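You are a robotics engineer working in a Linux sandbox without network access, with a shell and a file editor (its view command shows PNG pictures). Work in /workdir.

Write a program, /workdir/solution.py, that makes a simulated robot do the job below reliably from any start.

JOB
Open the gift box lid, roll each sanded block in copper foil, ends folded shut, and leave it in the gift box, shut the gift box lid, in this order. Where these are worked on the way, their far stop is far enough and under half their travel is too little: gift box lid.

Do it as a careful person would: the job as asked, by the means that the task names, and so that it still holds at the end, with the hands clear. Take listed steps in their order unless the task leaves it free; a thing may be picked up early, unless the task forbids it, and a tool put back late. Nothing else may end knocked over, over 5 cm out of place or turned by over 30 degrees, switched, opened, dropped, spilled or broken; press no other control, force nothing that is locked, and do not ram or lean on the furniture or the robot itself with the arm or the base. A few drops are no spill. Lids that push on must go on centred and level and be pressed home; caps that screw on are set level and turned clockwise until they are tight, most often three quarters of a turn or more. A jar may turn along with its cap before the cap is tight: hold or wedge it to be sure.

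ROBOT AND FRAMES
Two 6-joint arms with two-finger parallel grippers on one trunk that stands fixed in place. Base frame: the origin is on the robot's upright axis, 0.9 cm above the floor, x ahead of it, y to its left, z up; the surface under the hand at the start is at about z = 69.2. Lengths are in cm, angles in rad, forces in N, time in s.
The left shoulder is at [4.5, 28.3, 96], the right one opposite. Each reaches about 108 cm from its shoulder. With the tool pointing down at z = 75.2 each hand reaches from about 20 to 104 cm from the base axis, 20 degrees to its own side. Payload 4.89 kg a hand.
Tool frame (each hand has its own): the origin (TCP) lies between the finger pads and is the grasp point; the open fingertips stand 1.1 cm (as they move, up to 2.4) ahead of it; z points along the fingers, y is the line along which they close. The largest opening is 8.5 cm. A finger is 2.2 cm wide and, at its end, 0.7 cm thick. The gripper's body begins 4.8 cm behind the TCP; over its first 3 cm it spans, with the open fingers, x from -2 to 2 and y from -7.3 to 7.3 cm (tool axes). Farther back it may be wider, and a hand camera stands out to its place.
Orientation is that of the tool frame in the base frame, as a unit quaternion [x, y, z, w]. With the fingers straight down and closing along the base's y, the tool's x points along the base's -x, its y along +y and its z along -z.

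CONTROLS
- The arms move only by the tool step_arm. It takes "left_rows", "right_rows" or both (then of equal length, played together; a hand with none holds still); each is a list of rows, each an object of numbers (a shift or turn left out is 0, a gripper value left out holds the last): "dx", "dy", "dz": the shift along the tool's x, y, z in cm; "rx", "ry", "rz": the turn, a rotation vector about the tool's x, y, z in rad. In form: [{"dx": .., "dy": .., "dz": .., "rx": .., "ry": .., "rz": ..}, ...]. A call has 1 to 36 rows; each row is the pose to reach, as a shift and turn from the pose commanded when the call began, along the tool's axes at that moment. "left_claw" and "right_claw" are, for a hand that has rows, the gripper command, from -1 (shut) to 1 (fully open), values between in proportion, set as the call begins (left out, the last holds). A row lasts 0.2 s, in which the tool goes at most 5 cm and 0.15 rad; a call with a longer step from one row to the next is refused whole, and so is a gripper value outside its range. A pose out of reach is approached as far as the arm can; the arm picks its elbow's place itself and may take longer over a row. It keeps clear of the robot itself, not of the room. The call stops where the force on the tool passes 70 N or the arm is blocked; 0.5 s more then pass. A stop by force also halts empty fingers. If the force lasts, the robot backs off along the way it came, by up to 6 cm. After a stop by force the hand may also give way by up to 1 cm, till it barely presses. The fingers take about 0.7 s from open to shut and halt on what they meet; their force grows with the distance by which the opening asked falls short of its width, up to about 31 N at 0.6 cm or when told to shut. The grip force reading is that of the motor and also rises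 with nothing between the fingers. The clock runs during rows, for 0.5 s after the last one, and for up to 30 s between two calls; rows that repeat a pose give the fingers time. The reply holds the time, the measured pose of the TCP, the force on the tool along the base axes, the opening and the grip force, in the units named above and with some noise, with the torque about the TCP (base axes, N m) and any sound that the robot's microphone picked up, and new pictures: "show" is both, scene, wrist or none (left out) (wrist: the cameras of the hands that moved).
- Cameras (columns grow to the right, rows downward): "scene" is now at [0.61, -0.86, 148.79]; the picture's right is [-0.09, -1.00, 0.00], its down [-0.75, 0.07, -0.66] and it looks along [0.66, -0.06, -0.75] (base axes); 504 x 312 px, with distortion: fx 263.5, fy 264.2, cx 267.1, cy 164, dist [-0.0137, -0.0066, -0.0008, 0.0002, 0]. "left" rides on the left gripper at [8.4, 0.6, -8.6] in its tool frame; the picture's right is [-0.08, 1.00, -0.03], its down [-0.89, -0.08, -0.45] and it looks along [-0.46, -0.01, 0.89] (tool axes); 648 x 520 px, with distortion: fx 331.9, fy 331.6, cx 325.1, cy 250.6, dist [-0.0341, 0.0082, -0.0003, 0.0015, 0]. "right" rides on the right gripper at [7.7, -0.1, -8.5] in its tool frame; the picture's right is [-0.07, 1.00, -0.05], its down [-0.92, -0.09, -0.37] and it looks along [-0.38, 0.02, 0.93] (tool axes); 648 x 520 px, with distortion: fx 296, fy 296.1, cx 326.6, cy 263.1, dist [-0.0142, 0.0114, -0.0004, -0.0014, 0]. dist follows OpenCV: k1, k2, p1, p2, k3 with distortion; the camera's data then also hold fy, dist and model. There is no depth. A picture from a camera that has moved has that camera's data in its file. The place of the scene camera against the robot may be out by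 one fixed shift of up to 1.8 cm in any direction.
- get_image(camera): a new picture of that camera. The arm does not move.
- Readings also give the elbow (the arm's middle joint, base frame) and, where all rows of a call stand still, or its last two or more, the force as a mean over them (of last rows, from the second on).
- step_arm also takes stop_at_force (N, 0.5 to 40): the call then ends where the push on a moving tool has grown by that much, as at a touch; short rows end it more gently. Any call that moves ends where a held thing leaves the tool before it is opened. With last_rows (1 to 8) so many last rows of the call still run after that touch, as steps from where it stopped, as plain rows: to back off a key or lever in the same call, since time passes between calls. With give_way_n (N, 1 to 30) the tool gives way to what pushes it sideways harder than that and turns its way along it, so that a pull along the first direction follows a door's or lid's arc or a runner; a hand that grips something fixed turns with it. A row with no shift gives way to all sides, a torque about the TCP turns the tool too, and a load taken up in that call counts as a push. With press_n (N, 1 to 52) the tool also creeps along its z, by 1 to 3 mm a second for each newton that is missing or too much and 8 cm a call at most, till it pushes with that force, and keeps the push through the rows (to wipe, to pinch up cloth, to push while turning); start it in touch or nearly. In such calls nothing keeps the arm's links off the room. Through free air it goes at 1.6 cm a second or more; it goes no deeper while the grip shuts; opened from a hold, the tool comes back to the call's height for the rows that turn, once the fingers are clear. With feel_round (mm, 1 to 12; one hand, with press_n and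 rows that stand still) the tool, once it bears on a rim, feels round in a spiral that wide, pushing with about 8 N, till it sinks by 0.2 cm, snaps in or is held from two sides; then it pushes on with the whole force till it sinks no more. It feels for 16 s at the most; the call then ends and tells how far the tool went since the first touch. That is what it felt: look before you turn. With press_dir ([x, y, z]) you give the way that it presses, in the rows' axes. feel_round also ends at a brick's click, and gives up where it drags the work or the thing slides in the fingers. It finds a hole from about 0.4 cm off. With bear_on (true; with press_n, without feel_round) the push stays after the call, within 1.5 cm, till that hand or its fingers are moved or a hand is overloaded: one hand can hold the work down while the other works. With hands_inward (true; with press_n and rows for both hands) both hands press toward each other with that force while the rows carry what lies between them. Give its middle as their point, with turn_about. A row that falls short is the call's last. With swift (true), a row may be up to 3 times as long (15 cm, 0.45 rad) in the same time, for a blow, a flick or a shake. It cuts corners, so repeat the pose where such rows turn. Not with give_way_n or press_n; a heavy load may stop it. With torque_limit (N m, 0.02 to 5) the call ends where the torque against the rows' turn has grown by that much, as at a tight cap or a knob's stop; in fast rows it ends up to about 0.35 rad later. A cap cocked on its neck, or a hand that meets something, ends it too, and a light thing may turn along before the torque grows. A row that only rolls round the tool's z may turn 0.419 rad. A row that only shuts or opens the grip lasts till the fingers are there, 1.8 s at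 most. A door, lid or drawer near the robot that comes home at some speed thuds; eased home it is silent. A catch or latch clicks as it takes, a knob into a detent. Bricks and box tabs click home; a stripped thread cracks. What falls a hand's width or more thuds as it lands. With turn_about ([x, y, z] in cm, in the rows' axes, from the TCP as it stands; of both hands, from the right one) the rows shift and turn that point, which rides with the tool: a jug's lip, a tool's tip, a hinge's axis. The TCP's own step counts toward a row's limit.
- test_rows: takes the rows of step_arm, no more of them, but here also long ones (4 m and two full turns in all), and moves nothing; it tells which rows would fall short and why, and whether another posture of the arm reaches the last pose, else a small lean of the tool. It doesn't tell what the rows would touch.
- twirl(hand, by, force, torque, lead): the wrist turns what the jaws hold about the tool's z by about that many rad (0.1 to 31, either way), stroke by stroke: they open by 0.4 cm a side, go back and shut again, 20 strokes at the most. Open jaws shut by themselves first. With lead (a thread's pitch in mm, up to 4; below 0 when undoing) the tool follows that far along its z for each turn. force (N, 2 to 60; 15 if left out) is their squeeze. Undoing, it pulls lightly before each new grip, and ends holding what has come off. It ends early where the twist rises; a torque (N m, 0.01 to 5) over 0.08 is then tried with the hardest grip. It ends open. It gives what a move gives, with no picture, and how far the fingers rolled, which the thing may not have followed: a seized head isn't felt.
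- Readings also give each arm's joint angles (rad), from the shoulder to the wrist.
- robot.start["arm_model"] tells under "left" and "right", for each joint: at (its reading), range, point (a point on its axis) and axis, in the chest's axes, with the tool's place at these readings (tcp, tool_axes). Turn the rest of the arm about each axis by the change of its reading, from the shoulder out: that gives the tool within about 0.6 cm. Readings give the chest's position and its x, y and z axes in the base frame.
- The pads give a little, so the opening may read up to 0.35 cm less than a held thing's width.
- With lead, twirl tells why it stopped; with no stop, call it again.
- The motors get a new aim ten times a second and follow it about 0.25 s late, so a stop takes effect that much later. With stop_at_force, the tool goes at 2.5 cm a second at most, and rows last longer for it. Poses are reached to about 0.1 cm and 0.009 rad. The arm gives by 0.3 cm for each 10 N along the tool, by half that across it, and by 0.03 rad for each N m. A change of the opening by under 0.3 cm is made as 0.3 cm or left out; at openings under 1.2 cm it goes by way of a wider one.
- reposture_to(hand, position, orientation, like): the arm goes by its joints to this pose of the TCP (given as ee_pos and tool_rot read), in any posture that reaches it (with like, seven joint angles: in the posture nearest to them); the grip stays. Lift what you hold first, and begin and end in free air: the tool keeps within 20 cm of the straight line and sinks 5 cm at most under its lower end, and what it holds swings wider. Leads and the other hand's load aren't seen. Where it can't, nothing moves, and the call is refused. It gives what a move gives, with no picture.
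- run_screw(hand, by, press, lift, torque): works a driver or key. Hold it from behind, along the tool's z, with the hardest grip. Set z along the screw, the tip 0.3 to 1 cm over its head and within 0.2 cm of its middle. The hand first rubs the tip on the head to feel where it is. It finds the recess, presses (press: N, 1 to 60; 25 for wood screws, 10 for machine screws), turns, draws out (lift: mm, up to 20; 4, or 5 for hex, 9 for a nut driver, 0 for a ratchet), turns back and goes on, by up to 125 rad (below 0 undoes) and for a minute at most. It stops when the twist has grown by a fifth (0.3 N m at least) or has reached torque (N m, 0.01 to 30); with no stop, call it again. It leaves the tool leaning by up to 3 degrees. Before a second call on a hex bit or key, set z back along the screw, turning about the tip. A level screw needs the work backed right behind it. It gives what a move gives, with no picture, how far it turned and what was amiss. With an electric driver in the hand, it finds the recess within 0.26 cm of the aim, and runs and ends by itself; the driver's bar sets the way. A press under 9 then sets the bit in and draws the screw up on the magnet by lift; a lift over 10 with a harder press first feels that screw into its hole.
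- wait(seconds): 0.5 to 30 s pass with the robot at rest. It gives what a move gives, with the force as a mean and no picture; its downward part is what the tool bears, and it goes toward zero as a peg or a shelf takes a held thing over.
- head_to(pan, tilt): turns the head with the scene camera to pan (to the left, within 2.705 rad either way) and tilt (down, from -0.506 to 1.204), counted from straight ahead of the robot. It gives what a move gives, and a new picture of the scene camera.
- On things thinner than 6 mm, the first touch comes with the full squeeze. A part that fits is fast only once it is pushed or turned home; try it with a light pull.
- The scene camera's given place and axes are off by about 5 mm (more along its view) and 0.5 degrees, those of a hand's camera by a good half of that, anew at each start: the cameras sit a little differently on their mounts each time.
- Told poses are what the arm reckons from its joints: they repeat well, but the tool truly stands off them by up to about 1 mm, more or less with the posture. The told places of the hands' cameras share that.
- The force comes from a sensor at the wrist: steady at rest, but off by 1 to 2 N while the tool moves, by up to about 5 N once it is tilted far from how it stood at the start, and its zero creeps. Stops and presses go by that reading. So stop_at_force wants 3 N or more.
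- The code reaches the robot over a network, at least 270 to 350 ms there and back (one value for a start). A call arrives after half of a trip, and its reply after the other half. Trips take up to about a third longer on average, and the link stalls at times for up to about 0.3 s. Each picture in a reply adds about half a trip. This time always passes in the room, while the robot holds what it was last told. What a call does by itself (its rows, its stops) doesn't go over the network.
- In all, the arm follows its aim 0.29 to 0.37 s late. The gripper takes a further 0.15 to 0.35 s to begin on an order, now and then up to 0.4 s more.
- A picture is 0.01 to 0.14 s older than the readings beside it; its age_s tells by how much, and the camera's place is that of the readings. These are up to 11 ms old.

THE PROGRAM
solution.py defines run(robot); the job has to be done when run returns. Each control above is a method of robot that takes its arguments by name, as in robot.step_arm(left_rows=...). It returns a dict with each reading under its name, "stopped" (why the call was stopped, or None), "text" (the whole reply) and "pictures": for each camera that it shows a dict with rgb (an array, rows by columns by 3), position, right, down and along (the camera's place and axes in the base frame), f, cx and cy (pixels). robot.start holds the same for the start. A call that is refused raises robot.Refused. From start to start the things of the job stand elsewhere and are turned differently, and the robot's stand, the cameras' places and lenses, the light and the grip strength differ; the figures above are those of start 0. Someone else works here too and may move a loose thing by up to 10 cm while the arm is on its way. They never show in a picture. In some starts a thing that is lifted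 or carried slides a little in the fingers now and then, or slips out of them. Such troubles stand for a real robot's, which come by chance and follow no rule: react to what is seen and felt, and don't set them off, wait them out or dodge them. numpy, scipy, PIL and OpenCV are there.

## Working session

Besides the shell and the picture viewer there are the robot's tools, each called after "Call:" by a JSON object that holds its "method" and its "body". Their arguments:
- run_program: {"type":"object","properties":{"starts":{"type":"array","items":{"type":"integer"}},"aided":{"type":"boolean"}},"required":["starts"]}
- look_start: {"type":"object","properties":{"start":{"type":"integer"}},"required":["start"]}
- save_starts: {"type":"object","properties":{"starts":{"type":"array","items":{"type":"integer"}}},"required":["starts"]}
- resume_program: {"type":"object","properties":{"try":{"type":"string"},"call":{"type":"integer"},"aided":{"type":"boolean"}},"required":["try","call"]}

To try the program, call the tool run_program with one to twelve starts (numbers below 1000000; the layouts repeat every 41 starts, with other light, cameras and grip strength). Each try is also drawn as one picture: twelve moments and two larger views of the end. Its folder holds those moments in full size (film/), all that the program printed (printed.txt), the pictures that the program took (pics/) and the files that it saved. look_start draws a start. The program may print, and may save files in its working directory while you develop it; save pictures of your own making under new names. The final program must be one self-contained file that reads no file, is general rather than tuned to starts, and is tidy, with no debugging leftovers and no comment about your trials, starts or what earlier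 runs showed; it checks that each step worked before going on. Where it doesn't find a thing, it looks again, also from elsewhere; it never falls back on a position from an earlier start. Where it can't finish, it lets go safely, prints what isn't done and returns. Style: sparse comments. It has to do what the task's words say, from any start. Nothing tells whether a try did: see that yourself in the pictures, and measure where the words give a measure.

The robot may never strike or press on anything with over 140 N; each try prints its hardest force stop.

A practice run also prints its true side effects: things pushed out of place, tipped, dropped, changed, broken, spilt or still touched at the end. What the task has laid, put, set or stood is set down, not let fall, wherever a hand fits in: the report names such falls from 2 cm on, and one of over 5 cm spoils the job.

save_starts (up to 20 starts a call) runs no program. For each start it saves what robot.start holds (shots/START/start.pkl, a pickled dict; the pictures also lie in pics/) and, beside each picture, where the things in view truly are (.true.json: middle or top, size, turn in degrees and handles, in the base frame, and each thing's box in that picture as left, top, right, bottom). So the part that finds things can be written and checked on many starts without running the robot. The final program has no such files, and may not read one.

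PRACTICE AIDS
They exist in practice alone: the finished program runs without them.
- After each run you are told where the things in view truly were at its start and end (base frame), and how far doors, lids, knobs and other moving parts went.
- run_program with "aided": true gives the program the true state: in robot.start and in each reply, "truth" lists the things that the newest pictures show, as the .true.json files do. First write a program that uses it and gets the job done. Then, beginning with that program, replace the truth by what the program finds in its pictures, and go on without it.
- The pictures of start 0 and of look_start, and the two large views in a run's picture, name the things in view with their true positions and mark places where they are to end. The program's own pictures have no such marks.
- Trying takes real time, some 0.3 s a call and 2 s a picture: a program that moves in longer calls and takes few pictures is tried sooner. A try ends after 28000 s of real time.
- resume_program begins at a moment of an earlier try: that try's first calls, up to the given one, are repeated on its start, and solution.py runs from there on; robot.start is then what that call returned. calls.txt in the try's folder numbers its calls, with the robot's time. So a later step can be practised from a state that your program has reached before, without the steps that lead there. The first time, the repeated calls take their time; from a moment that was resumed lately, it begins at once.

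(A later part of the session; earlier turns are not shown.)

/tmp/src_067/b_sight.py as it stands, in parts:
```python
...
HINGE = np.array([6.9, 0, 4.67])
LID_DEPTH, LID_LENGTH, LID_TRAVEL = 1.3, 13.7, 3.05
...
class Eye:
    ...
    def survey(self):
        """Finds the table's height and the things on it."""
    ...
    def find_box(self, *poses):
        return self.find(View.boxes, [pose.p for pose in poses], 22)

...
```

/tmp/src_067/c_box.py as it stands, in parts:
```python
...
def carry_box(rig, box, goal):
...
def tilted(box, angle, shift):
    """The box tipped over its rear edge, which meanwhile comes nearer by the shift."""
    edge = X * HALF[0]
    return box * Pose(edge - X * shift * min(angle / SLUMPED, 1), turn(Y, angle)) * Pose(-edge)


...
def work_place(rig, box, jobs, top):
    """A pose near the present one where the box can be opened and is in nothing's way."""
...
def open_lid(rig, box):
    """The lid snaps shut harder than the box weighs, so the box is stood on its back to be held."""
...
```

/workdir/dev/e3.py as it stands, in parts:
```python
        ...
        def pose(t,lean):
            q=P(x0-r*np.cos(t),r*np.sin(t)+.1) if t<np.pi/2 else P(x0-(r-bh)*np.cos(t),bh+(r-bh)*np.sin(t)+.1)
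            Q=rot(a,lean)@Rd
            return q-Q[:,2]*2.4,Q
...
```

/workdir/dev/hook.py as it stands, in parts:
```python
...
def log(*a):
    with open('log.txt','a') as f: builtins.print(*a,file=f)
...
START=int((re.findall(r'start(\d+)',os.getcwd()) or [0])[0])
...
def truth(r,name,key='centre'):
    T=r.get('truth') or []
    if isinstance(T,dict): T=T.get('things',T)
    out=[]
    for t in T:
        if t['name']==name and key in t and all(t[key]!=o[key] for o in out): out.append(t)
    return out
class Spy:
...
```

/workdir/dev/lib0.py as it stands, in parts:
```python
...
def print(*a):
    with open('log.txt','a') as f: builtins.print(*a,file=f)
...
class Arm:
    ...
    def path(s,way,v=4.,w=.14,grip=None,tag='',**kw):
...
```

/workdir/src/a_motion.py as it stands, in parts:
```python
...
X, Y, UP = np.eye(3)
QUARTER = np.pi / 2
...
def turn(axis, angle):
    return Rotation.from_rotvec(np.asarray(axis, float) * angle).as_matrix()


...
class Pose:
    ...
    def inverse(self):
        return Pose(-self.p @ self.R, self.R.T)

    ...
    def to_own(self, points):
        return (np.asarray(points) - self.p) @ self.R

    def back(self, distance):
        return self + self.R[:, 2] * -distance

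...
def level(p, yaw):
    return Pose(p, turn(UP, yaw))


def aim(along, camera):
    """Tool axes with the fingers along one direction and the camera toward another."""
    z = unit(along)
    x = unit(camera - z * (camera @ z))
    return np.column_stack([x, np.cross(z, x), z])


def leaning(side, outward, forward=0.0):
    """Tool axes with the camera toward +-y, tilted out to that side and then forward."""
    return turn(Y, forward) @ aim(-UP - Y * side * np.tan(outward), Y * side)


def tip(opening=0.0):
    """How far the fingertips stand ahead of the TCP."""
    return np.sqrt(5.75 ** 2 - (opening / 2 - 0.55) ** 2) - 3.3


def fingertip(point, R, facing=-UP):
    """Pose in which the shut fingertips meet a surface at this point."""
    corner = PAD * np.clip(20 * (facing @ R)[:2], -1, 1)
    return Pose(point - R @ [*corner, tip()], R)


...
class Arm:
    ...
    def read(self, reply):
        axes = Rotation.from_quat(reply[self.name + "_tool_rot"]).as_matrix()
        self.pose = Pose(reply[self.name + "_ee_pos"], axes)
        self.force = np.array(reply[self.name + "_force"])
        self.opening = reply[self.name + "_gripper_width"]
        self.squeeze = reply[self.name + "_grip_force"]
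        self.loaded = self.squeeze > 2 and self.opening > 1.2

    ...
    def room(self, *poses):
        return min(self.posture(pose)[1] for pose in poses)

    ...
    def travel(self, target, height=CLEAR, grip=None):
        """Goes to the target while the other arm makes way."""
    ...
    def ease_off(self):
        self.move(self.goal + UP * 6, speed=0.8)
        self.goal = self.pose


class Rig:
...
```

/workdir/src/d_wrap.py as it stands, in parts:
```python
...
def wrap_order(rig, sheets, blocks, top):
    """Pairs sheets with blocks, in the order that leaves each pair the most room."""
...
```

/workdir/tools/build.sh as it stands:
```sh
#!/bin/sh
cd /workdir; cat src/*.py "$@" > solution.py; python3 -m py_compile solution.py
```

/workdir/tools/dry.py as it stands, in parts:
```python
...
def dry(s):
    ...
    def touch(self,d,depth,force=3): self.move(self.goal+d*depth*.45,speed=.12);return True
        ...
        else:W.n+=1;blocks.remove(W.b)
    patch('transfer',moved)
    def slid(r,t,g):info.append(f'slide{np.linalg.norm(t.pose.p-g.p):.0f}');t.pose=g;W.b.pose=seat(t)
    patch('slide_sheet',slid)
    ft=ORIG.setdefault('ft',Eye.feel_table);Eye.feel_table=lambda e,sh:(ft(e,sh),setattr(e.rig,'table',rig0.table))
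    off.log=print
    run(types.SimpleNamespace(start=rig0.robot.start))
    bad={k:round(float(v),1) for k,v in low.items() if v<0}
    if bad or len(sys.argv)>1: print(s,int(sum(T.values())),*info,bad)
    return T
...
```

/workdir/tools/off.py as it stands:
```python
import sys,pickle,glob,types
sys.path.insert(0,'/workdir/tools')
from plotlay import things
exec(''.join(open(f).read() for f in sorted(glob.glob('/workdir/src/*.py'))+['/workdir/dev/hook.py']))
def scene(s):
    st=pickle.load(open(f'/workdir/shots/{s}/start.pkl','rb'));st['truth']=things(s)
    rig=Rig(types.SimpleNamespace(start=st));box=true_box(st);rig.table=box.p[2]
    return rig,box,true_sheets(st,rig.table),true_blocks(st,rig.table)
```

```bash
cd /workdir && grep -B16 -A14 "sheet17r" runs/067_start2057/log.txt | grep -v picture | cut -c1-120; grep "pick_up" runs/067_start2059/log.txt | cut -c1-110 | sed -n 8,14p; python3 - <<'E'
import sys;sys.path.insert(0,'/workdir/tools')
from off import *
A=[]
for s in range(41):
    rig,box,sheets,blocks=scene(s);F=level((sheets[0].pose.p+sheets[1].pose.p)/2,sheets[0].pose.yaw)
    r=F.to_own([0,0,0]);A.append([*F.p,F.yaw,*r[:2],*F.to_own(box.p)[:2]])
A=np.array(A);print(np.percentile(A,[0,5,25,50,75,95,100],axis=0))
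E
```

```text
59 [155] look L18 p[60.01 21.98 87.32] f[1 -0 0] w8.53 g0 R18 p[62.77 -6.91 88.24] f[-1 -0 0] w8.53 g0
see sheet15r   
61 [158] look R8 p[82.12 -18.74 88.32] f[-0 1 0] w8.53 g0
see block16r   
63 [161] pick_up R7 p[82.12 -18.71 76.56] f[0 -0 0] w5.25 g0
64 [164] pick_up R8 p[82.11 -18.73 73 ] f[-0 0 1] w5.25 g0
65 [165] pick_up R1 p[82.12 -18.73 73.02] f[0 0 1] w5.25 g0
66 [168] clasp R1 p[82.14 -18.83 73.03] f[-0 0 1] w2.65 g21
67 [169] pick_up R2 p[82.1 -18.83 76.99] f[0 -0 -1] w2.65 g21
68 [173] set_down R14 p[59.77 -6.91 79.04] f[-0 -0 -0] w2.65 g20
69 [176] set_down R12 p[59.8 -6.87 73.39] f[-0 -0 2] w2.65 g21 touch12
70 [179] set_down R6 p[59.83 -6.89 81.39] f[-0 -1 -0] w3.63 g0
71 [183] look R13 p[62.75 -6.92 88.35] f[-0 -0 0] w8.53 g0
SEE sheet17r off1.1  
see block18r   
74 [188] pick_up R15 p[59.73 -6.85 76.47] f[0 -0 0] w5.25 g0
75 [190] pick_up R7 p[59.73 -6.87 73.02] f[-0 -0 0] w5.25 g0
76 [192] pick_up R1 p[59.73 -6.87 73.04] f[0 -0 1] w5.25 g0
77 [194] clasp R1 p[59.72 -6.87 73.04] f[0 -0 1] w2.65 g22
78 [196] pick_up R2 p[59.7 -6.83 77.03] f[0 -0 0] w2.65 g21
79 [202] set_down R26 p[60.86 -7.05 79.07] f[-0 0 0] w2.65 g22
80 [205] set_down R12 p[60.9 -7.02 73.04] f[-0 0 1] w2.65 g21
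81 [208] set_down R6 p[60.88 -7.06 81.1 ] f[0 0 -0] w3.67 g0
82 [211] look R13 p[63.87 -7.12 88.3 ] f[0 -0 0] w8.53 g0
see sheet19r   
145 [391] pick_up L1 p[55.99 -1.29 73.23] f[0 -0 0] w5.51 g0
147 [395] pick_up L2 p[55.96 -1.27 77.18] f[-0 0 -0] w2.96 g14
157 [416] pick_up L7 p[53.74 35.45 76.85] f[0 -0 1] w5.43 g0
158 [419] pick_up L7 p[53.74 35.44 73.37] f[-0 -0 1] w5.43 g0
159 [420] pick_up L1 p[53.74 35.44 73.38] f[-0 0 0] w5.43 g0
161 [423] pick_up L2 p[53.7 35.47 77.43] f[0 0 -0] w2.81 g18
246 [647] pick_up L15 p[50.8 15.11 76.78] f[-0 -0 0] w5.62 g0
[[ 34.48 -19.88  69.23  -0.61 -68.51 -42.68  16.81  -9.77]
 [ 39.76  -6.25  69.33  -0.24 -67.17 -27.07  18.75  -7.21]
 [ 53.95  -2.    69.93  -0.1  -62.85  -7.76  21.16  -2.61]
 [ 57.91   3.94  70.23   0.01 -55.91  -2.23  22.61   0.49]
 [ 64.5    7.56  70.53   0.14 -53.31   2.56  25.04   4.61]
 [ 66.49  16.25  70.93   0.2  -36.1    6.4   29.46   9.3 ]
 [ 68.14  19.24  71.23   0.95 -30.35  59.21  33.1   14.31]]
```

```bash
cd /workdir && python3 - <<'E'
p='/workdir/tools/off.py';s=open(p).read()
s+='''_scene=scene
def scene(s):
    if s<10000: return _scene(s)
    g=np.random.default_rng(s);i,j=g.integers(41,size=2)
    mid=lambda S:level((S[0].pose.p+S[1].pose.p)/2,S[0].pose.yaw)
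    _,box,S,B=_scene(i);rig,_,S2,_=_scene(j)
    T=mid(S2)*level((*g.normal(0,2,2),0),g.normal(0,.05))*mid(S).inverse()
    for t in S+B: t.pose=T*t.pose
    return rig,T*box*level((0,0,0),g.uniform(0,6.28)),S,B
'''
open(p,'w').write(s)
p='/workdir/tools/dry.py';s=open(p).read()
s=s.replace("if bad or len(sys.argv)>1: print(s,int(sum(T.values())),*info,bad)","if bad or 1<len(sys.argv)<45: print(s,np.round(F.p[:2]),round(F.yaw,2),int(sum(T.values())),*info,bad,flush=True)")
open(p,'w').write(s)
E
(python3 tools/dry.py $(seq 10000 10199) > /tmp/dry_x.txt 2>&1 &)
cat > dev/t_press.py <<'E'
LIDLOG=False
_unf=unfolding
def unfolding(box,shift):
    return [(tilted(box,a,shift)+UP*.6*np.sin(2*a),a,0) for a in np.linspace(QUARTER,0,19)]
def lid(robot):
    r=robot.get_image(camera='scene')
    for c in('left','right'):
        if not truth(r,'gift box lid'): r=robot.get_image(camera=c)
    return [t['now'] for t in truth(r,'gift box lid')]
def press(rig,box,V):
    g=(0,6,0)[V];x=(-4.3,-5.3,-5.3)[V];out=(0,0,.6)[V]
    options=[(arm,box*fingertip(np.array([x,0,HINGE[2]+LID_DEPTH]),turn(Y,lean)@aim(-UP,-X) if g else leaning(arm.side,out,lean)).back(tip(g)-tip())) for lean in(0,-.3) for arm in rig.arms]
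    arm,pose=max(options,key=lambda o:min(o[0].room(o[1]),4))
    arm.travel(pose+UP*1.4,grip=g);l0=lid(rig.robot);c=rig.clicks
    try: r=arm.touch(-UP,4.3,36)
    except Trouble: r='LIMIT'
    t=re.findall(r'row (\d+)',rig.robot.last['text']);h=re.findall(r'hardest at (\d+)',rig.robot.last['text'])
    o=f'{r}{t}{h} c{rig.clicks-c} w{arm.opening} f{arm.force[2]:.0f}';arm.ease_off()
    log('Q',V,l0,o,lid(rig.robot))
def run(robot):
    robot=Spy(robot);rig=Rig(robot);eye=Eye(rig)
    sheets,blocks,box=eye.survey();place=work_place(rig,box.pose,wrap_order(rig,sheets,blocks,eye.top),eye.top)
    carry_box(rig,box.pose,place)
    for k in range(3):
        open_lid(rig,eye.find_box(place).pose);press(rig,eye.find_box(place).pose,(k+START)%3)
E
tools/build.sh dev/hook.py dev/t_press.py
```

```text
(no output)
```

Call:
{"method": "run_program", "body": {"starts": [2054,2055,2062,4,21,22,33,38], "aided": true}}

```text
start 2054: the program crashed; ended at 82 s after 38 calls; force stops 0; side effects: roll box lid is still touched; picture: runs/069_start2054/film.png
truly, at the start (base frame, cm): gift box lid middle [87.2, 4.2, 75.5], turned to -0.0 degrees (shut 0.0, open 175.0); gift box top [87.3, 4.1, 70.4], turned -137.0 degrees; copper foil sheet middle [57.5, 11.1, 70.2], its own corners [[48.7, 20.3, 70.4], [49.4, 1.3, 70.4], [66.3, 1.9, 70.4], [65.7, 20.9, 70.4]], 100% lying open; copper foil sheet middle [58.3, -11.9, 70.2], its own corners [[49.5, -2.7, 70.4], [50.1, -21.7, 70.4], [67.1, -21.1, 70.4], [66.5, -2.1, 70.4]], 100% lying open; sanded block middle [71.2, 23.3, 71.0], turned 109.0 degrees; sanded block middle [73.6, -19.3, 71.0], turned -28.0 degrees
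truly, at the end (base frame, cm): gift box lid middle [87.1, 4.0, 75.5], turned to -0.0 degrees (shut 0.0, open 175.0); gift box top [87.2, 4.0, 70.4], turned -89.0 degrees; copper foil sheet middle [57.5, 11.1, 70.2], its own corners [[48.7, 20.3, 70.4], [49.4, 1.3, 70.4], [66.3, 1.9, 70.4], [65.7, 20.9, 70.4]], 100% lying open; copper foil sheet middle [58.3, -11.9, 70.2], its own corners [[49.5, -2.7, 70.4], [50.1, -21.7, 70.4], [67.1, -21.1, 70.4], [66.5, -2.1, 70.4]], 100% lying open; sanded block middle [71.2, 23.3, 71.0], turned 109.0 degrees; sanded block middle [73.6, -19.3, 71.0], turned -28.0 degrees; gift box middle [87.0, 4.0, 72.5], turned -89.0 degrees
truly, parts that move: gift box lid turns from 0 (shut) to 175 (open) degrees: -0 at the start, -0 to -0 on the way, -0 at the end
Traceback (most recent call last):
  File "solution.py", line 1400, in run
    open_lid(rig,eye.find_box(place).pose);press(rig,eye.find_box(place).pose,(k+START)%3)
    ~~~~~~~~^^^^^^^^^^^^^^^^^^^^^^^^^^^^^^
  File "solution.py", line 771, in open_lid
    squeeze(rig, tilt_grip(box, 0))
    ~~~~~~~^^^^^^^^^^^^^^^^^^^^^^^^
  File "solution.py", line 638, in squeeze
    raise Trouble("there is no room beside the box")
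<run_path>.Trouble: there is no room beside the box

start 2055: the program ran to its end; ended at 385 s after 132 calls; force stops 0; side effects: none; picture: runs/069_start2055/film.png
truly, at the start (base frame, cm): gift box lid middle [91.1, 21.0, 76.1], turned to -0.0 degrees (shut 0.0, open 175.0); gift box top [91.1, 20.9, 71.0], turned -176.0 degrees; copper foil sheet middle [64.3, 30.6, 70.8], its own corners [[54.5, 38.7, 71.0], [57.4, 19.9, 71.0], [74.1, 22.5, 71.0], [71.2, 41.3, 71.0]], 100% lying open; copper foil sheet middle [67.8, 7.9, 70.8], its own corners [[58.0, 16.0, 71.0], [60.9, -2.8, 71.0], [77.7, -0.2, 71.0], [74.8, 18.5, 71.0]], 100% lying open; sanded block middle [90.8, 49.2, 71.6], turned -150.0 degrees; sanded block middle [83.1, -4.8, 71.6], turned 87.0 degrees
truly, at the end (base frame, cm): gift box lid middle [86.9, 14.7, 76.1], turned to -0.0 degrees (shut 0.0, open 175.0); gift box top [87.0, 14.7, 71.0], turned -90.0 degrees; copper foil sheet middle [64.3, 30.6, 70.8], its own corners [[54.5, 38.7, 71.0], [57.4, 19.9, 71.0], [74.1, 22.5, 71.0], [71.2, 41.3, 71.0]], 100% lying open; copper foil sheet middle [67.7, 7.7, 70.8], its own corners [[57.6, 15.5, 71.0], [61.0, -3.2, 71.0], [77.7, -0.1, 71.0], [74.3, 18.6, 71.0]], 100% lying open; sanded block middle [90.8, 49.2, 71.6], turned -150.0 degrees; sanded block middle [83.1, -4.8, 71.6], turned 87.0 degrees; gift box middle [86.8, 14.7, 73.1], turned -90.0 degrees
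truly, parts that move: gift box lid turns from 0 (shut) to 175 (open) degrees: -0 at the start, -0 to 3 on the way, -0 at the end

start 2062: the program ran to its end; ended at 344 s after 123 calls; force stops 0; side effects: none; picture: runs/069_start2062/film.png
truly, at the start (base frame, cm): gift box lid middle [72.8, 9.7, 75.7], turned to -0.0 degrees (shut 0.0, open 175.0); gift box top [72.9, 9.6, 70.7], turned -96.0 degrees; copper foil sheet middle [51.3, 19.0, 70.4], its own corners [[41.6, 27.2, 70.7], [44.2, 8.4, 70.7], [61.0, 10.7, 70.7], [58.4, 29.5, 70.7]], 100% lying open; copper foil sheet middle [54.4, -3.8, 70.4], its own corners [[44.8, 4.5, 70.7], [47.3, -14.4, 70.7], [64.1, -12.1, 70.7], [61.6, 6.7, 70.7]], 100% lying open; sanded block middle [58.2, 38.9, 71.3], turned -159.0 degrees; sanded block middle [76.4, -12.3, 71.3], turned -163.0 degrees; gift box middle [72.7, 9.7, 72.7], turned -96.0 degrees
truly, at the end (base frame, cm): gift box lid middle [74.8, 9.7, 75.7], turned to -0.0 degrees (shut 0.0, open 175.0); gift box top [74.9, 9.7, 70.7], turned -96.0 degrees; copper foil sheet middle [51.3, 19.0, 70.4], its own corners [[41.6, 27.2, 70.7], [44.2, 8.4, 70.7], [61.0, 10.7, 70.7], [58.4, 29.5, 70.7]], 100% lying open; copper foil sheet middle [54.4, -3.8, 70.4], its own corners [[44.8, 4.5, 70.7], [47.3, -14.4, 70.7], [64.1, -12.1, 70.7], [61.6, 6.7, 70.7]], 100% lying open; sanded block middle [58.2, 38.9, 71.3], turned -159.0 degrees; sanded block middle [76.4, -12.3, 71.3], turned -163.0 degrees; gift box middle [74.7, 9.7, 72.7], turned -96.0 degrees
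truly, parts that move: gift box lid turns from 0 (shut) to 175 (open) degrees: -0 at the start, -0 to 2.9 on the way, -0 at the end

start 4: the program ran to its end; ended at 332 s after 123 calls; force stops 0; side effects: none; picture: runs/069_start4/film.png
truly, at the start (base frame, cm): gift box lid middle [87.2, 4.2, 75.5], turned to -0.0 degrees (shut 0.0, open 175.0); gift box top [87.3, 4.1, 70.4], turned -137.0 degrees; copper foil sheet middle [57.5, 11.1, 70.2], its own corners [[48.7, 20.3, 70.4], [49.4, 1.3, 70.4], [66.3, 1.9, 70.4], [65.7, 20.9, 70.4]], 100% lying open; copper foil sheet middle [58.3, -11.9, 70.2], its own corners [[49.5, -2.7, 70.4], [50.1, -21.7, 70.4], [67.1, -21.1, 70.4], [66.5, -2.1, 70.4]], 100% lying open; sanded block middle [71.2, 23.3, 71.0], turned 109.0 degrees; sanded block middle [73.6, -19.3, 71.0], turned -28.0 degrees
truly, at the end (base frame, cm): gift box lid middle [86.9, 3.7, 75.5], turned to -0.0 degrees (shut 0.0, open 175.0); gift box top [87.0, 3.7, 70.4], turned -92.0 degrees; copper foil sheet middle [57.5, 11.1, 70.2], its own corners [[48.7, 20.3, 70.4], [49.4, 1.3, 70.4], [66.3, 1.9, 70.4], [65.7, 20.9, 70.4]], 100% lying open; copper foil sheet middle [58.3, -11.9, 70.2], its own corners [[49.5, -2.7, 70.4], [50.1, -21.7, 70.4], [67.1, -21.1, 70.4], [66.5, -2.1, 70.4]], 100% lying open; sanded block middle [71.2, 23.3, 71.0], turned 109.0 degrees; sanded block middle [73.6, -19.3, 71.0], turned -28.0 degrees; gift box middle [86.8, 3.7, 72.5], turned -92.0 degrees
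truly, parts that move: gift box lid turns from 0 (shut) to 175 (open) degrees: -0 at the start, -0 to 2.9 on the way, -0 at the end

start 21: the program ran to its end; ended at 373 s after 137 calls; force stops 0; side effects: none; picture: runs/069_start21/film.png
truly, at the start (base frame, cm): gift box lid middle [88.5, 4.8, 75.6], turned to -0.0 degrees (shut 0.0, open 175.0); gift box top [88.4, 4.8, 70.5], turned 76.0 degrees; copper foil sheet middle [67.6, 10.9, 70.3], its own corners [[59.6, 20.8, 70.5], [58.8, 1.8, 70.5], [75.7, 1.1, 70.5], [76.5, 20.1, 70.5]], 100% lying open; copper foil sheet middle [66.7, -12.1, 70.3], its own corners [[58.7, -2.2, 70.5], [57.9, -21.2, 70.5], [74.8, -21.9, 70.5], [75.6, -2.9, 70.5]], 100% lying open; sanded block middle [83.9, 23.3, 71.1], turned 123.0 degrees; sanded block middle [92.4, -22.6, 71.1], turned 92.0 degrees
truly, at the end (base frame, cm): gift box lid middle [86.0, 4.7, 75.6], turned to -0.0 degrees (shut 0.0, open 175.0); gift box top [86.1, 4.7, 70.5], turned -90.0 degrees; copper foil sheet middle [67.6, 10.9, 70.3], its own corners [[59.6, 20.8, 70.5], [58.8, 1.8, 70.5], [75.7, 1.1, 70.5], [76.5, 20.1, 70.5]], 100% lying open; copper foil sheet middle [66.7, -12.1, 70.3], its own corners [[58.7, -2.2, 70.5], [57.9, -21.2, 70.5], [74.8, -21.9, 70.5], [75.6, -2.9, 70.5]], 100% lying open; sanded block middle [83.9, 23.3, 71.1], turned 123.0 degrees; sanded block middle [92.4, -22.6, 71.1], turned 92.0 degrees; gift box middle [85.9, 4.7, 72.6], turned -90.0 degrees
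truly, parts that move: gift box lid turns from 0 (shut) to 175 (open) degrees: -0 at the start, -0 to -0 on the way, -0 at the end

start 22: the program ran to its end; ended at 333 s after 125 calls; force stops 0; side effects: none; picture: runs/069_start22/film.png
truly, at the start (base frame, cm): gift box lid middle [82.4, 16.3, 75.5], turned to -0.0 degrees (shut 0.0, open 175.0); gift box top [82.5, 16.3, 70.5], turned -82.0 degrees; copper foil sheet middle [56.6, 14.8, 70.2], its own corners [[46.9, 23.1, 70.5], [49.4, 4.2, 70.5], [66.2, 6.6, 70.5], [63.7, 25.4, 70.5]], 100% lying open; copper foil sheet middle [59.7, -8.0, 70.2], its own corners [[50.0, 0.3, 70.5], [52.6, -18.5, 70.5], [69.4, -16.2, 70.5], [66.8, 2.6, 70.5]], 100% lying open; sanded block middle [67.5, 18.3, 71.1], turned -80.0 degrees; sanded block middle [76.1, -3.4, 71.1], turned -156.0 degrees
truly, at the end (base frame, cm): gift box lid middle [82.2, 16.4, 75.5], turned to -0.0 degrees (shut 0.0, open 175.0); gift box top [82.3, 16.4, 70.5], turned -91.0 degrees; copper foil sheet middle [56.6, 14.8, 70.2], its own corners [[46.9, 23.1, 70.5], [49.4, 4.2, 70.5], [66.2, 6.5, 70.5], [63.7, 25.4, 70.5]], 100% lying open; copper foil sheet middle [59.7, -8.0, 70.2], its own corners [[50.0, 0.3, 70.5], [52.6, -18.5, 70.5], [69.4, -16.2, 70.5], [66.8, 2.6, 70.5]], 100% lying open; sanded block middle [67.5, 18.3, 71.1], turned -80.0 degrees; sanded block middle [76.1, -3.4, 71.1], turned -156.0 degrees; gift box middle [82.1, 16.4, 72.5], turned -91.0 degrees
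truly, parts that move: gift box lid turns from 0 (shut) to 175 (open) degrees: -0 at the start, -0 to 2.9 on the way, -0 at the end

start 33: the program ran to its end; ended at 361 s after 133 calls; force stops 1, the hardest at 70 N; side effects: none; picture: runs/069_start33/film.png
truly, at the start (base frame, cm): gift box lid middle [77.2, -18.9, 75.7], turned to -0.0 degrees (shut 0.0, open 175.0); gift box top [77.2, -18.9, 70.6], turned 110.0 degrees; copper foil sheet middle [57.4, 7.7, 70.4], its own corners [[51.5, 19.0, 70.6], [46.9, 0.5, 70.6], [63.4, -3.5, 70.6], [67.9, 15.0, 70.6]], 100% lying open; copper foil sheet middle [52.0, -14.6, 70.4], its own corners [[46.0, -3.4, 70.6], [41.5, -21.8, 70.6], [58.0, -25.9, 70.6], [62.5, -7.4, 70.6]], 100% lying open; sanded block middle [81.8, 7.0, 71.2], turned 54.0 degrees; sanded block middle [68.6, -33.0, 71.2], turned -37.0 degrees
truly, at the end (base frame, cm): gift box lid middle [77.0, -17.0, 75.7], turned to -0.0 degrees (shut 0.0, open 175.0); gift box top [77.1, -17.0, 70.6], turned -89.0 degrees; copper foil sheet middle [57.4, 7.8, 70.4], its own corners [[51.5, 19.0, 70.6], [46.9, 0.6, 70.6], [63.4, -3.5, 70.6], [67.9, 15.0, 70.6]], 100% lying open; copper foil sheet middle [52.0, -14.6, 70.4], its own corners [[46.0, -3.4, 70.6], [41.5, -21.8, 70.6], [58.0, -25.9, 70.6], [62.5, -7.4, 70.6]], 100% lying open; sanded block middle [81.8, 7.0, 71.2], turned 54.0 degrees; sanded block middle [68.6, -33.0, 71.2], turned -37.0 degrees; gift box middle [76.9, -17.0, 72.6], turned -89.0 degrees; red cradle middle [65.3, -84.2, 80.4], turned -90.0 degrees
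truly, parts that move: gift box lid turns from 0 (shut) to 175 (open) degrees: -0 at the start, -0 to 3.6 on the way, -0 at the end

start 38: the program ran to its end; ended at 362 s after 133 calls; force stops 0; side effects: none; picture: runs/069_start38/film.png
truly, at the start (base frame, cm): gift box lid middle [87.9, -1.6, 75.0], turned to -0.0 degrees (shut 0.0, open 175.0); gift box top [87.8, -1.6, 69.9], turned 104.0 degrees; copper foil sheet middle [64.7, 6.7, 69.7], its own corners [[56.4, 16.3, 69.9], [56.2, -2.7, 69.9], [73.1, -2.9, 69.9], [73.3, 16.1, 69.9]], 100% lying open; copper foil sheet middle [64.5, -16.3, 69.7], its own corners [[56.2, -6.7, 69.9], [55.9, -25.7, 69.9], [72.9, -25.9, 69.9], [73.1, -6.9, 69.9]], 100% lying open; sanded block middle [59.8, 22.3, 70.4], turned 36.0 degrees; sanded block middle [82.8, -18.7, 70.4], turned 12.0 degrees
truly, at the end (base frame, cm): gift box lid middle [87.7, -1.4, 75.0], turned to -0.0 degrees (shut 0.0, open 175.0); gift box top [87.8, -1.4, 69.9], turned -88.0 degrees; copper foil sheet middle [64.8, 6.7, 69.7], its own corners [[56.4, 16.3, 69.9], [56.2, -2.7, 69.9], [73.1, -2.9, 69.9], [73.4, 16.1, 69.9]], 100% lying open; copper foil sheet middle [64.5, -16.3, 69.7], its own corners [[56.2, -6.7, 69.9], [55.9, -25.7, 69.9], [72.9, -25.9, 69.9], [73.1, -6.9, 69.9]], 100% lying open; sanded block middle [59.8, 22.3, 70.4], turned 36.0 degrees; sanded block middle [82.8, -18.7, 70.4], turned 12.0 degrees; gift box middle [87.6, -1.4, 71.9], turned -88.0 degrees
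truly, parts that move: gift box lid turns from 0 (shut) to 175 (open) degrees: -0 at the start, -0 to 2.9 on the way, -0 at the end
```

```bash
cd /workdir; for d in runs/069_*; do echo "${d##*start}: $(grep '^Q' $d/log.txt | sed 's/stopped in row.*measured one/T/' | cut -c3-70 | tr '\n' ';')"; done; tail -8 runs/069_start2054/log.txt | cut -c1-170; grep -m28 "undo_catch\|RAISE\|open_lid" runs/069_start21/log.txt | cut -c1-170; cat /tmp/dry_x.txt | cut -c1-200
```

```text
2054: 
2055: 0 [2.9] True['32'][] c0 w0.0 f4 [-0.0];1 [2.9] True['35'][] c0 w5.77 f8 [-0.0];2 [-0.0] True['32'][] c0 w0.0 f1 [-0.0];
2062: 1 [2.9] True['34'][] c0 w5.33 f13 [-0.0];2 [2.9] True['31'][] c0 w0.0 f2 [-0.0];0 [2.9] True['32'][] c0 w0.0 f3 [-0.0];
21: 0 [-0.0] True['34'][] c0 w0.0 f5 [-0.0];1 [-0.0] True['36'][] c0 w5.72 f12 [-0.0];2 [-0.0] True['33'][] c0 w0.0 f4 [-0.0];
22: 1 [2.9] True['35'][] c0 w5.95 f8 [-0.0];2 [2.9] True['31'][] c0 w0.0 f6 [-0.0];0 [2.9] True['33'][] c0 w0.0 f5 [-0.0];
33: 0 [2.9] LIMIT['22']['70'] c0 w0.0 f2 [-0.0];1 [2.9] True['32']['70'] c0 w5.76 f8 [-0.0];2 [2.9] True['34']['70'] c0 w0.0 f5 [-0.0];
38: 2 [2.9] True['34'][] c0 w0.0 f6 [-0.0];0 [2.9] True['34'][] c0 w0.0 f4 [-0.0];1 [2.9] True['36'][] c0 w6.0 f7 [-0.0];
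4: 1 [2.9] True['34'][] c0 w5.68 f9 [-0.0];2 [2.9] True['33'][] c0 w0.0 f6 [-0.0];0 [2.9] True['34'][] c0 w0.0 f4 [-0.0];
32 [0] picture
33 [70] look R4 p[85.27 -8.18 91.62] f[-1 -1 0] w8.5 g0
34 [0] picture
35 [74] look R4 p[86.58 -13.02 91.55] f[-1 -0 0] w8.5 g0
36 [0] picture
37 [80] squeeze L18 p[89.39 -1.76 78.49] f[-2 3 -2] w0.0 g21 R18 p[88.44 -29.1 78.51] f[-2 -0 1] w0.0 g21
38 [82] squeeze L8 p[89.41 -1.76 77.79] f[-2 3 -2] w0.0 g21 R8 p[88.42 -29.12 77.2 ] f[-2 0 0] w0.0 g21 touch5
RAISE there is no room beside the box
48 [117] open_lid L18 p[78.8 17.17 79.55] f[3 11 2] w0.0 g24 R18 p[79.05 -7.8 79.55] f[-2 -14 2] w0.0 g24
50 [123] undo_catch L14 p[76.62 17.81 90.02] f[-0 -0 0] w0.0 g27 R14 p[75.94 -2.29 90.17] f[1 -0 -0] w0.0 g27
51 [125] undo_catch L4 p[76.7 10.79 86.75] f[0 -0 0] w0.0 g28 R4 p[75.97 4.69 86.89] f[0 0 -0] w0.0 g27
52 [128] undo_catch R14 p[75.96 4.68 85.96] f[0 0 2] w0.0 g27 touch12
53 [130] undo_catch R8 p[75.96 4.66 85.74] f[-6 -2 49] w0.0 g27
54 [132] undo_catch L14 p[76.55 10.78 86.47] f[0 0 1] w0.0 g28 touch7
55 [134] undo_catch L1 p[76.64 10.85 86.5 ] f[-0 0 0] w0.0 g27
56 [137] undo_catch L22 p[77.6 10.84 86.55] f[-0 0 2] w0.0 g27 touch10
57 [144] undo_catch L28 p[79.79 10.83 86.48] f[0 0 0] w0.0 g28
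58 [146] undo_catch L6 p[77.45 10.83 86.54] f[1 0 3] w0.0 g28
59 [147] undo_catch L1 p[77.38 10.81 90.4 ] f[0 -0 0] w0.0 g27
60 [149] undo_catch R8 p[75.99 4.65 88.89] f[1 0 -0] w0.0 g27
61 [152] undo_catch L2 p[77.39 17.77 90.47] f[0 -0 0] w0.0 g27 R2 p[76.02 -2.27 88.86] f[0 1 -0] w0.0 g27
79 [207] open_lid L18 p[78.62 17.14 79.56] f[2 12 3] w0.0 g24 R18 p[78.77 -7.82 79.58] f[-2 -15 4] w0.0 g24
81 [214] undo_catch L14 p[76.56 17.8 90.02] f[-0 -0 1] w0.0 g27 R14 p[75.79 -2.36 90.24] f[0 0 -0] w0.0 g28
82 [215] undo_catch L4 p[76.53 10.74 86.79] f[-0 0 1] w0.0 g28 R4 p[75.73 4.64 86.97] f[0 0 0] w0.0 g27
83 [219] undo_catch R14 p[75.73 4.63 85.97] f[0 0 2] w0.0 g27 touch12
84 [221] undo_catch R8 p[75.72 4.62 85.75] f[-5 -1 50] w0.0 g27
85 [223] undo_catch L14 p[76.4 10.75 86.47] f[-0 0 2] w0.0 g27 touch7
86 [225] undo_catch L1 p[76.47 10.81 86.51] f[0 0 0] w0.0 g28
87 [228] undo_catch L22 p[77.19 10.83 86.56] f[1 0 2] w0.0 g28 touch8
88 [234] undo_catch L28 p[79.32 10.78 86.51] f[-1 0 0] w0.0 g28
89 [236] undo_catch L6 p[76.97 10.83 86.53] f[1 -0 1] w0.0 g27
90 [237] undo_catch L1 p[76.88 10.81 90.42] f[-0 -0 0] w0.0 g27
91 [240] undo_catch R8 p[75.72 4.63 88.92] f[1 0 -1] w0.0 g27
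92 [242] undo_catch L2 p[76.91 17.81 90.5 ] f[0 -1 0] w0.0 g28 R2 p[75.74 -2.37 88.89] f[0 1 -1] w0.0 g27
112 [301] open_lid L18 p[78.43 17.11 79.48] f[2 11 3] w0.0 g24 R18 p[78.43 -7.83 79.52] f[-2 -14 1] w0.0 g24
114 [307] undo_catch L14 p[76.31 17.85 90.03] f[-1 -0 1] w0.0 g27 R14 p[75.42 -2.27 90.23] f[0 0 -1] w0.0 g27
10000 [69. -3.] 0.01 685 carry[91. -6.]-2.4>[87. -6.]0.0 {'withdraw': -0.0}
10001 [ 66. -17.] -0.18 706 carry[ 82. -22.]1.8>[ 86. -22.]0.0 slide20 {'lay_down': -0.3}
10008 [56. -0.] -0.08 664 carry[73. -3.]-0.5>[75. -5.]0.0 {'box_hand_over': -0.2}
10010 [69. 16.] 0.19 684 carry[93. 28.]-0.0>[89. 16.]-0.0 slide18 {'lay_down': -1.3, 'lower_lid': -1.5}
10011 [47.  8.] -0.03 690 carry[68. 22.]-1.5>[74. 20.]0.0 slide9 {'box_hand_over': -0.0}
10014 [70. 22.] 0.09 684 carry[97. 25.]-0.8>[91. 17.]0.0 slide24 {'lay_down': -3.0, 'lower_lid': -2.8}
10015 [61.  8.] 0.19 680 carry[80. 10.]0.3>[80. 10.]0.2 slide4 {'box_hand_over': -0.1}
10017 [38. -1.] -0.23 719 carry[62. -3.]-1.1>[68. -3.]-0.2 slide10 slide8 {'box_hand_over': -0.6}
10022 [ 67. -20.] -0.17 711 carry[ 94. -25.]1.2>[ 88. -15.]0.0 slide20 {'carry_box': -1.1, 'lay_down': -0.2, 'lower_lid': -0.3}
10033 [56.  1.] 0.12 681 carry[74.  4.]-1.1>[76.  4.]0.0 {'box_hand_over': -0.0}
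10038 [34.  3.] 0.22 731 carry[53. 14.]2.8>[59. 20.]0.0 slide12 slide13 {'box_hand_over': -0.6}
10044 [41.  2.] -0.07 699 carry[66. -2.]0.3>[72. -2.]0.0 slide12 slide8 {'box_hand_over': -0.5}
10047 [37.  0.] -0.21 709 carry[57.  1.]1.0>[69.  1.]-0.2 slide12 slide14 {'box_hand_over': -0.7}
10054 [56.  8.] 0.05 671 carry[77.  9.]-0.2>[77. 15.]0.0 slide4 {'box_pick_up': -0.1}
10055 [56.  9.] 0.15 693 carry[74. 12.]1.8>[76. 12.]0.0 slide6 {'box_hand_over': -0.2}
10072 [ 66. -10.] 0.91 713 carry[81.  6.]-0.0>[85. 10.]-0.0 slide0 slide8 {'box_pick_up': -0.4}
10073 [51. -1.] 0.12 701 carry[77. -8.]-2.8>[77. -8.]0.0 {'box_pick_up': -0.1}
10078 [43.  4.] -0.2 702 carry[70.  9.]-1.5>[72.  9.]-0.2 slide8 {'hand_over': -0.5}
10080 [52. 11.] 0.25 715 carry[69. 21.]3.0>[73. 21.]0.0 slide8 {'box_hand_over': -0.0}
10083 [36.  1.] 0.06 711 carry[57.  3.]2.0>[69.  3.]0.0 slide14 slide14 {'box_hand_over': -0.6}
10085 [65.  2.] -0.22 689 carry[88. -1.]1.7>[88. -1.]0.0 {'lower_lid': -0.1}
10091 [51.  9.] 0.14 695 carry[69. 17.]-1.4>[73. 17.]0.2 slide7 {'box_hand_over': -0.5}
10093 [33.  4.] 0.16 714 carry[55.  4.]-2.4>[65.  8.]0.0 slide12 slide14 {'box_hand_over': -0.3}
10097 [68. -2.] -0.03 689 carry[90. -1.]1.4>[88. -1.]0.0 {'lower_lid': -0.3}
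10100 [65. -7.] 0.94 729 carry[77. 13.]-1.4>[77. 15.]0.2 slide0 slide6 {'box_pick_up': -4.0}
10110 [64.  3.] -0.59 703 carry[90.  3.]0.3>[88. -3.]0.0 slide0 slide0 {'lower_lid': -0.1}
10118 [40.  1.] -0.22 718 carry[60. -4.]-1.4>[66. -8.]-0.2 slide8 slide11 {'box_hand_over': -0.6}
10119 [55. -6.] -0.19 688 carry[ 73. -12.]0.8>[ 73. -12.]-0.2 slide4 {'box_hand_over': -0.0}
10121 [ 68. -19.] -0.22 686 carry[ 92. -30.]-0.6>[ 88. -26.]0.0 slide22 {'carry_box': -3.3, 'lay_down': -2.7, 'lower_lid': -1.2}
10122 [35.  2.] 0.2 734 carry[53.  7.]3.0>[65.  9.]0.2 slide12 slide12 {'box_hand_over': -0.7}
10131 [69.  2.] 0.06 688 carry[90. -3.]1.1>[88. -5.]0.0 {'lower_lid': -0.5}
10132 [52. 14.] 0.25 693 carry[69. 17.]2.0>[73. 17.]0.0 slide12 {'box_hand_over': -0.5}
10136 [55. 13.] 0.27 700 carry[74. 16.]2.1>[74. 16.]0.2 slide10 {'box_hand_over': -0.6}
10139 [61.  1.] 0.06 677 carry[82.  3.]-2.4>[82.  9.]0.0 {'box_pick_up': -0.0}
10150 [51.  8.] 0.18 693 carry[73. 16.]-1.9>[73. 16.]0.2 slide7 {'box_hand_over': -0.1}
10151 [62.  4.] -0.18 678 carry[86. 14.]2.0>[86. 12.]0.0 {'box_pick_up': -0.3}
10153 [54.  1.] 0.15 683 carry[81. -5.]-1.4>[81. -5.]0.0 {'box_pick_up': -0.0}
10156 [54. -0.] -0.18 697 carry[73. -4.]-3.0>[73. -4.]0.0 {'box_hand_over': -0.5}
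10160 [33.  3.] 0.1 709 carry[53. 11.]-2.2>[63. 19.]0.0 slide14 slide18 {'box_hand_over': -0.0}
10169 [53. -1.] -0.18 684 carry[71. -4.]2.3>[71. -4.]-0.2 {'box_hand_over': -0.6}
10170 [67. -4.] -0.09 682 carry[88.  0.]1.5>[88.  0.]0.0 {'lower_lid': -0.4}
10175 [70. -5.] -0.0 693 carry[ 91. -11.]-0.3>[ 89. -13.]0.0 slide8 {'lay_down': -0.9, 'lower_lid': -1.3}
10176 [54. 17.] 0.12 707 carry[71. 17.]2.8>[73. 17.]0.2 slide14 {'box_hand_over': -0.5}
10178 [52. 15.] 0.19 659 slide12 {'box_hand_over': -0.2}
10179 [ 67. -18.] -0.24 723 carry[ 91. -26.]-2.6>[ 87. -24.]0.0 slide20 {'lay_down': -1.4, 'pick_up': -0.1, 'lower_lid': -0.1}
10183 [56. -4.] -0.25 687 carry[74. -8.]-2.1>[ 74. -10.]-0.2 {'box_hand_over': -0.7}
10187 [71. -8.] -0.06 696 carry[90. -9.]-2.3>[90. -1.]0.0 slide8 {'lay_down': -0.5, 'lower_lid': -2.9}
10189 [36.  2.] 0.18 713 carry[58.  2.]1.4>[66.  8.]0.2 slide12 slide12 {'box_hand_over': -0.7}
10191 [71. -3.] -0.06 695 carry[93. -8.]1.2>[91. -0.]0.0 slide10 {'lay_down': -0.6, 'lower_lid': -3.2}
10194 [69. -4.] -0.12 690 carry[94. -8.]-1.5>[88. -8.]0.0 {'lower_lid': -0.2}
```

```bash
cd /workdir && grep -n "clicks" src/*.py; grep -h -c "heard" runs/069_*/log.txt | tr '\n' ' '; cat > tools/catch.py <<'E'
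import re,glob,sys,numpy as np
for f in sorted(sum((glob.glob(f'/workdir/runs/{n}_*/log.txt') for n in sys.argv[1:]),[])):
    L=[l for l in open(f) if 'undo_catch' in l];G=[];last=-9
    for l in L:
        n=int(l.split()[0])
        if n!=last+1: G.append([])
        G[-1].append(l);last=n
    for g in G[:2]:
        P=lambda l:np.array(re.search(r'p\[(.*?)\]',l)[1].split(),float);F=lambda l:re.search(r'f\[(.*?)\]',l)[1];T=lambda l:(re.findall(r'touch(\d+)',l) or ['-'])[0]
        h,w,u,t,p=P(g[2]),P(g[4]),P(g[5]),P(g[6]),P(g[7])
        print(f[14:-8].replace('_start','/'),g[4].split()[3][0],f'x{w[0]:.0f} hT{T(g[2])} wT{T(g[4])} w-h{w[2]-h[2]:.2f} up{u[2]-w[2]:.2f} tab{t[0]-u[0]:.1f} z{t[2]-w[2]:.2f} push{p[0]-t[0]:.2f} z{p[2]-w[2]:.2f} T{T(g[7])} [{F(g[7])}]','click'*('click' in g[7]),len(g))
E
python3 tools/catch.py 067 069
```

```text
src/a_motion.py:229:        self.clicks = 0
src/a_motion.py:277:        self.clicks += "click" in reply["text"]
src/c_box.py:230:    clicks = rig.clicks
src/c_box.py:231:    if arm.touch(-UP, 4.6, 36) and rig.clicks == clicks:
src/c_box.py:234:    return rig.clicks > clicks
0 0 0 0 0 0 0 0 067/2051 L x78 hT13 wT12 w-h-0.08 up0.00 tab0.2 z0.05 push0.72 z0.14 T22 [-11 1 3]  12
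067/2052 L x69 hT13 wT11 w-h-0.09 up0.04 tab0.3 z0.09 push0.66 z0.16 T20 [-12 -0 3]  12
067/2053 R x77 hT13 wT11 w-h-0.09 up0.01 tab0.3 z0.07 push0.69 z0.16 T21 [-12 -2 3]  12
067/2054 L x77 hT13 wT12 w-h-0.08 up0.03 tab0.3 z0.09 push0.77 z0.20 T22 [-11 1 3]  12
067/2055 L x77 hT13 wT12 w-h-0.03 up0.04 tab0.1 z0.05 push0.79 z0.13 T22 [-11 1 2]  12
067/2057 R x76 hT13 wT12 w-h-0.17 up0.04 tab0.3 z0.07 push0.69 z0.17 T22 [-12 -3 3]  12
067/2059 L x75 hT13 wT11 w-h-0.01 up0.03 tab0.2 z0.05 push0.63 z0.14 T20 [-10 1 2]  12
067/2060 L x76 hT13 wT12 w-h0.02 up0.00 tab0.2 z0.04 push0.71 z0.14 T22 [-12 0 2]  12
067/2062 L x75 hT13 wT11 w-h-0.04 up0.00 tab0.3 z0.09 push0.66 z0.18 T20 [-13 2 5]  12
067/2064 R x67 hT13 wT11 w-h-0.02 up0.04 tab0.3 z0.08 push0.69 z0.16 T20 [-11 1 3]  12
067/2068 R x78 hT13 wT11 w-h-0.07 up0.01 tab0.3 z0.06 push0.58 z0.15 T20 [-12 -2 3]  12
067/2069 L x75 hT12 wT11 w-h-0.12 up-0.01 tab0.3 z0.07 push0.60 z0.12 T19 [-11 1 4]  12
069/2055 L x77 hT12 wT12 w-h-0.05 up0.03 tab0.2 z0.04 push0.69 z0.14 T21 [-11 1 2]  12
069/2055 L x77 hT13 wT12 w-h-0.05 up0.03 tab0.1 z0.04 push0.74 z0.14 T20 [-13 3 3]  12
069/2062 L x74 hT13 wT13 w-h-0.04 up0.01 tab0.3 z0.07 push0.63 z0.14 T20 [-12 2 4]  12
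069/2062 L x74 hT14 wT13 w-h-0.02 up0.01 tab0.3 z0.06 push0.65 z0.13 T21 [-12 2 3]  12
069/21 L x77 hT12 wT7 w-h0.51 up0.03 tab1.0 z0.08 push2.19 z0.01 T- [0 0 0]  12
069/21 L x76 hT12 wT7 w-h0.50 up0.04 tab0.7 z0.09 push2.13 z0.04 T- [-1 0 0]  12
069/22 L x76 hT12 wT11 w-h-0.09 up0.00 tab0.2 z0.04 push0.69 z0.15 T21 [-13 1 3]  12
069/22 L x76 hT12 wT11 w-h-0.07 up-0.01 tab0.2 z0.03 push0.69 z0.13 T21 [-13 0 3]  12
069/33 R x73 hT13 wT11 w-h-0.09 up0.01 tab0.2 z0.04 push0.62 z0.11 T19 [-12 -2 3]  12
069/33 R x76 hT13 wT12 w-h-0.14 up0.04 tab0.3 z0.09 push0.76 z0.19 T21 [-12 -2 2]  12
069/38 R x78 hT13 wT12 w-h-0.06 up0.05 tab0.2 z0.09 push0.68 z0.16 T19 [-12 -1 3]  12
069/38 R x78 hT13 wT11 w-h-0.03 up0.01 tab0.2 z0.06 push0.62 z0.14 T19 [-10 -1 3]  12
069/4 L x77 hT13 wT11 w-h-0.12 up0.03 tab0.4 z0.08 push0.58 z0.18 T20 [-11 1 3]  12
069/4 L x77 hT12 wT11 w-h-0.14 up0.02 tab0.3 z0.08 push0.77 z0.18 T23 [-12 1 4]  12
```

```bash
cd /workdir && ls runs/069_start2054/pics | grep png | tail -6; grep -n "look\|picture" runs/069_start2054/log.txt | tail -9 | cut -c1-100; python3 - <<'E'
import cv2,glob,numpy as np
F=sorted(glob.glob('runs/069_start2054/pics/*.png'))[-3:]
cv2.imwrite('/tmp/m.png',np.hstack([cv2.resize(cv2.imread(f),None,fx=.75,fy=.75,interpolation=cv2.INTER_AREA) for f in F]))
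E
cat tools/data.py
```

```text
026_left.png
029_right.png
031_right.png
041_right.png
044_right.png
046_right.png
23:23 [0] picture
24:24 [46] look L12 p[59.99 27.11 87.26] f[1 0 0] w8.5 g0 R12 p[81.6 3.03 91.68] f[-0 -1 0] w8.5 g0
25:25 [0] picture
31:31 [67] look L16 p[59.96 28.01 87.21] f[1 0 0] w0.0 g21 R16 p[81.93 4.06 91.64] f[0 -1 0] w8.5 g0
32:32 [0] picture
33:33 [70] look R4 p[85.27 -8.18 91.62] f[-1 -1 0] w8.5 g0
34:34 [0] picture
35:35 [74] look R4 p[86.58 -13.02 91.55] f[-1 -0 0] w8.5 g0
36:36 [0] picture
import sys;sys.path.insert(0,'/workdir/tools')
from off import *
def wrist(tag,runs='05[3-9]'):
    for f in sorted(glob.glob(f'/workdir/runs/{runs}_*/s*_{tag}.pkl')):
        c,T,name,p,R,table=pickle.load(open(f,'rb'));c={k:np.array(v) if isinstance(v,list) else v for k,v in c.items()}
        c['rgb']=cv2.imread(f[:-3]+'png')[...,::-1].copy()
        point=p+R[:,2]*(table-p[2])/R[2,2]
        yield f[14:-4],c,{'truth':T},point
def scenes():
    for s in sorted(int(d.split('/')[-1]) for d in glob.glob('/workdir/shots/*')):
        rig,box,sh,bl=scene(s);yield s,rig.robot.start['pictures']['scene'],rig,box,sh,bl
def calibrated(tag,runs='05[3-9]'):
    cache={}
    for f,c,T,pt in wrist(tag,runs):
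        run=f.split('/')[0];key=run,round(float(c['f']),2)
        if run not in cache:
            cache[run]=1;eq={}
            for g in sorted(glob.glob(f'/workdir/runs/{run}/s*.pkl'))[:14]:
                k,TT,name,p,R,table=pickle.load(open(g,'rb'));k={a:np.array(v) if isinstance(v,list) else v for a,v in k.items()};k['rgb']=cv2.imread(g[:-3]+'png')[...,::-1].copy()
                q=p+R[:,2]*(table-p[2])/R[2,2];v=View(k,q);TT={'truth':TT}
                for tr,mask,h in((true_sheets(TT,table),v.copper,.1),(true_blocks(TT,table),v.wood,1.8)):
                    for m in v.things(mask,h,34,.1):
                        for t in tr:
                            if np.linalg.norm(m.pose.p-t.pose.p)<1.3 and abs(m.size-t.size).max()<.7:
                                r=(m.pose.p-v.camera.p);J=np.c_[np.eye(2),r[:2]/-r[2]]@v.camera.R
                                e=eq.setdefault((run,round(float(k['f']),2)),[]);e+=list(np.c_[J,(t.pose.p-m.pose.p)[:2]])
                                if h<1:e.append(np.r_[v.camera.R[2]*19/-r[2],19-m.size[1]])
            for kk,e in eq.items():
                e=np.vstack([e,np.c_[np.eye(3)*.1,np.zeros(3)]]);cache[kk]=np.linalg.lstsq(e[:,:3],e[:,3],rcond=None)[0]
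        if key in cache:
            c['position']=c['position']+np.column_stack([c[k] for k in('right','down','along')])@cache[key];yield f,c,T,pt
```

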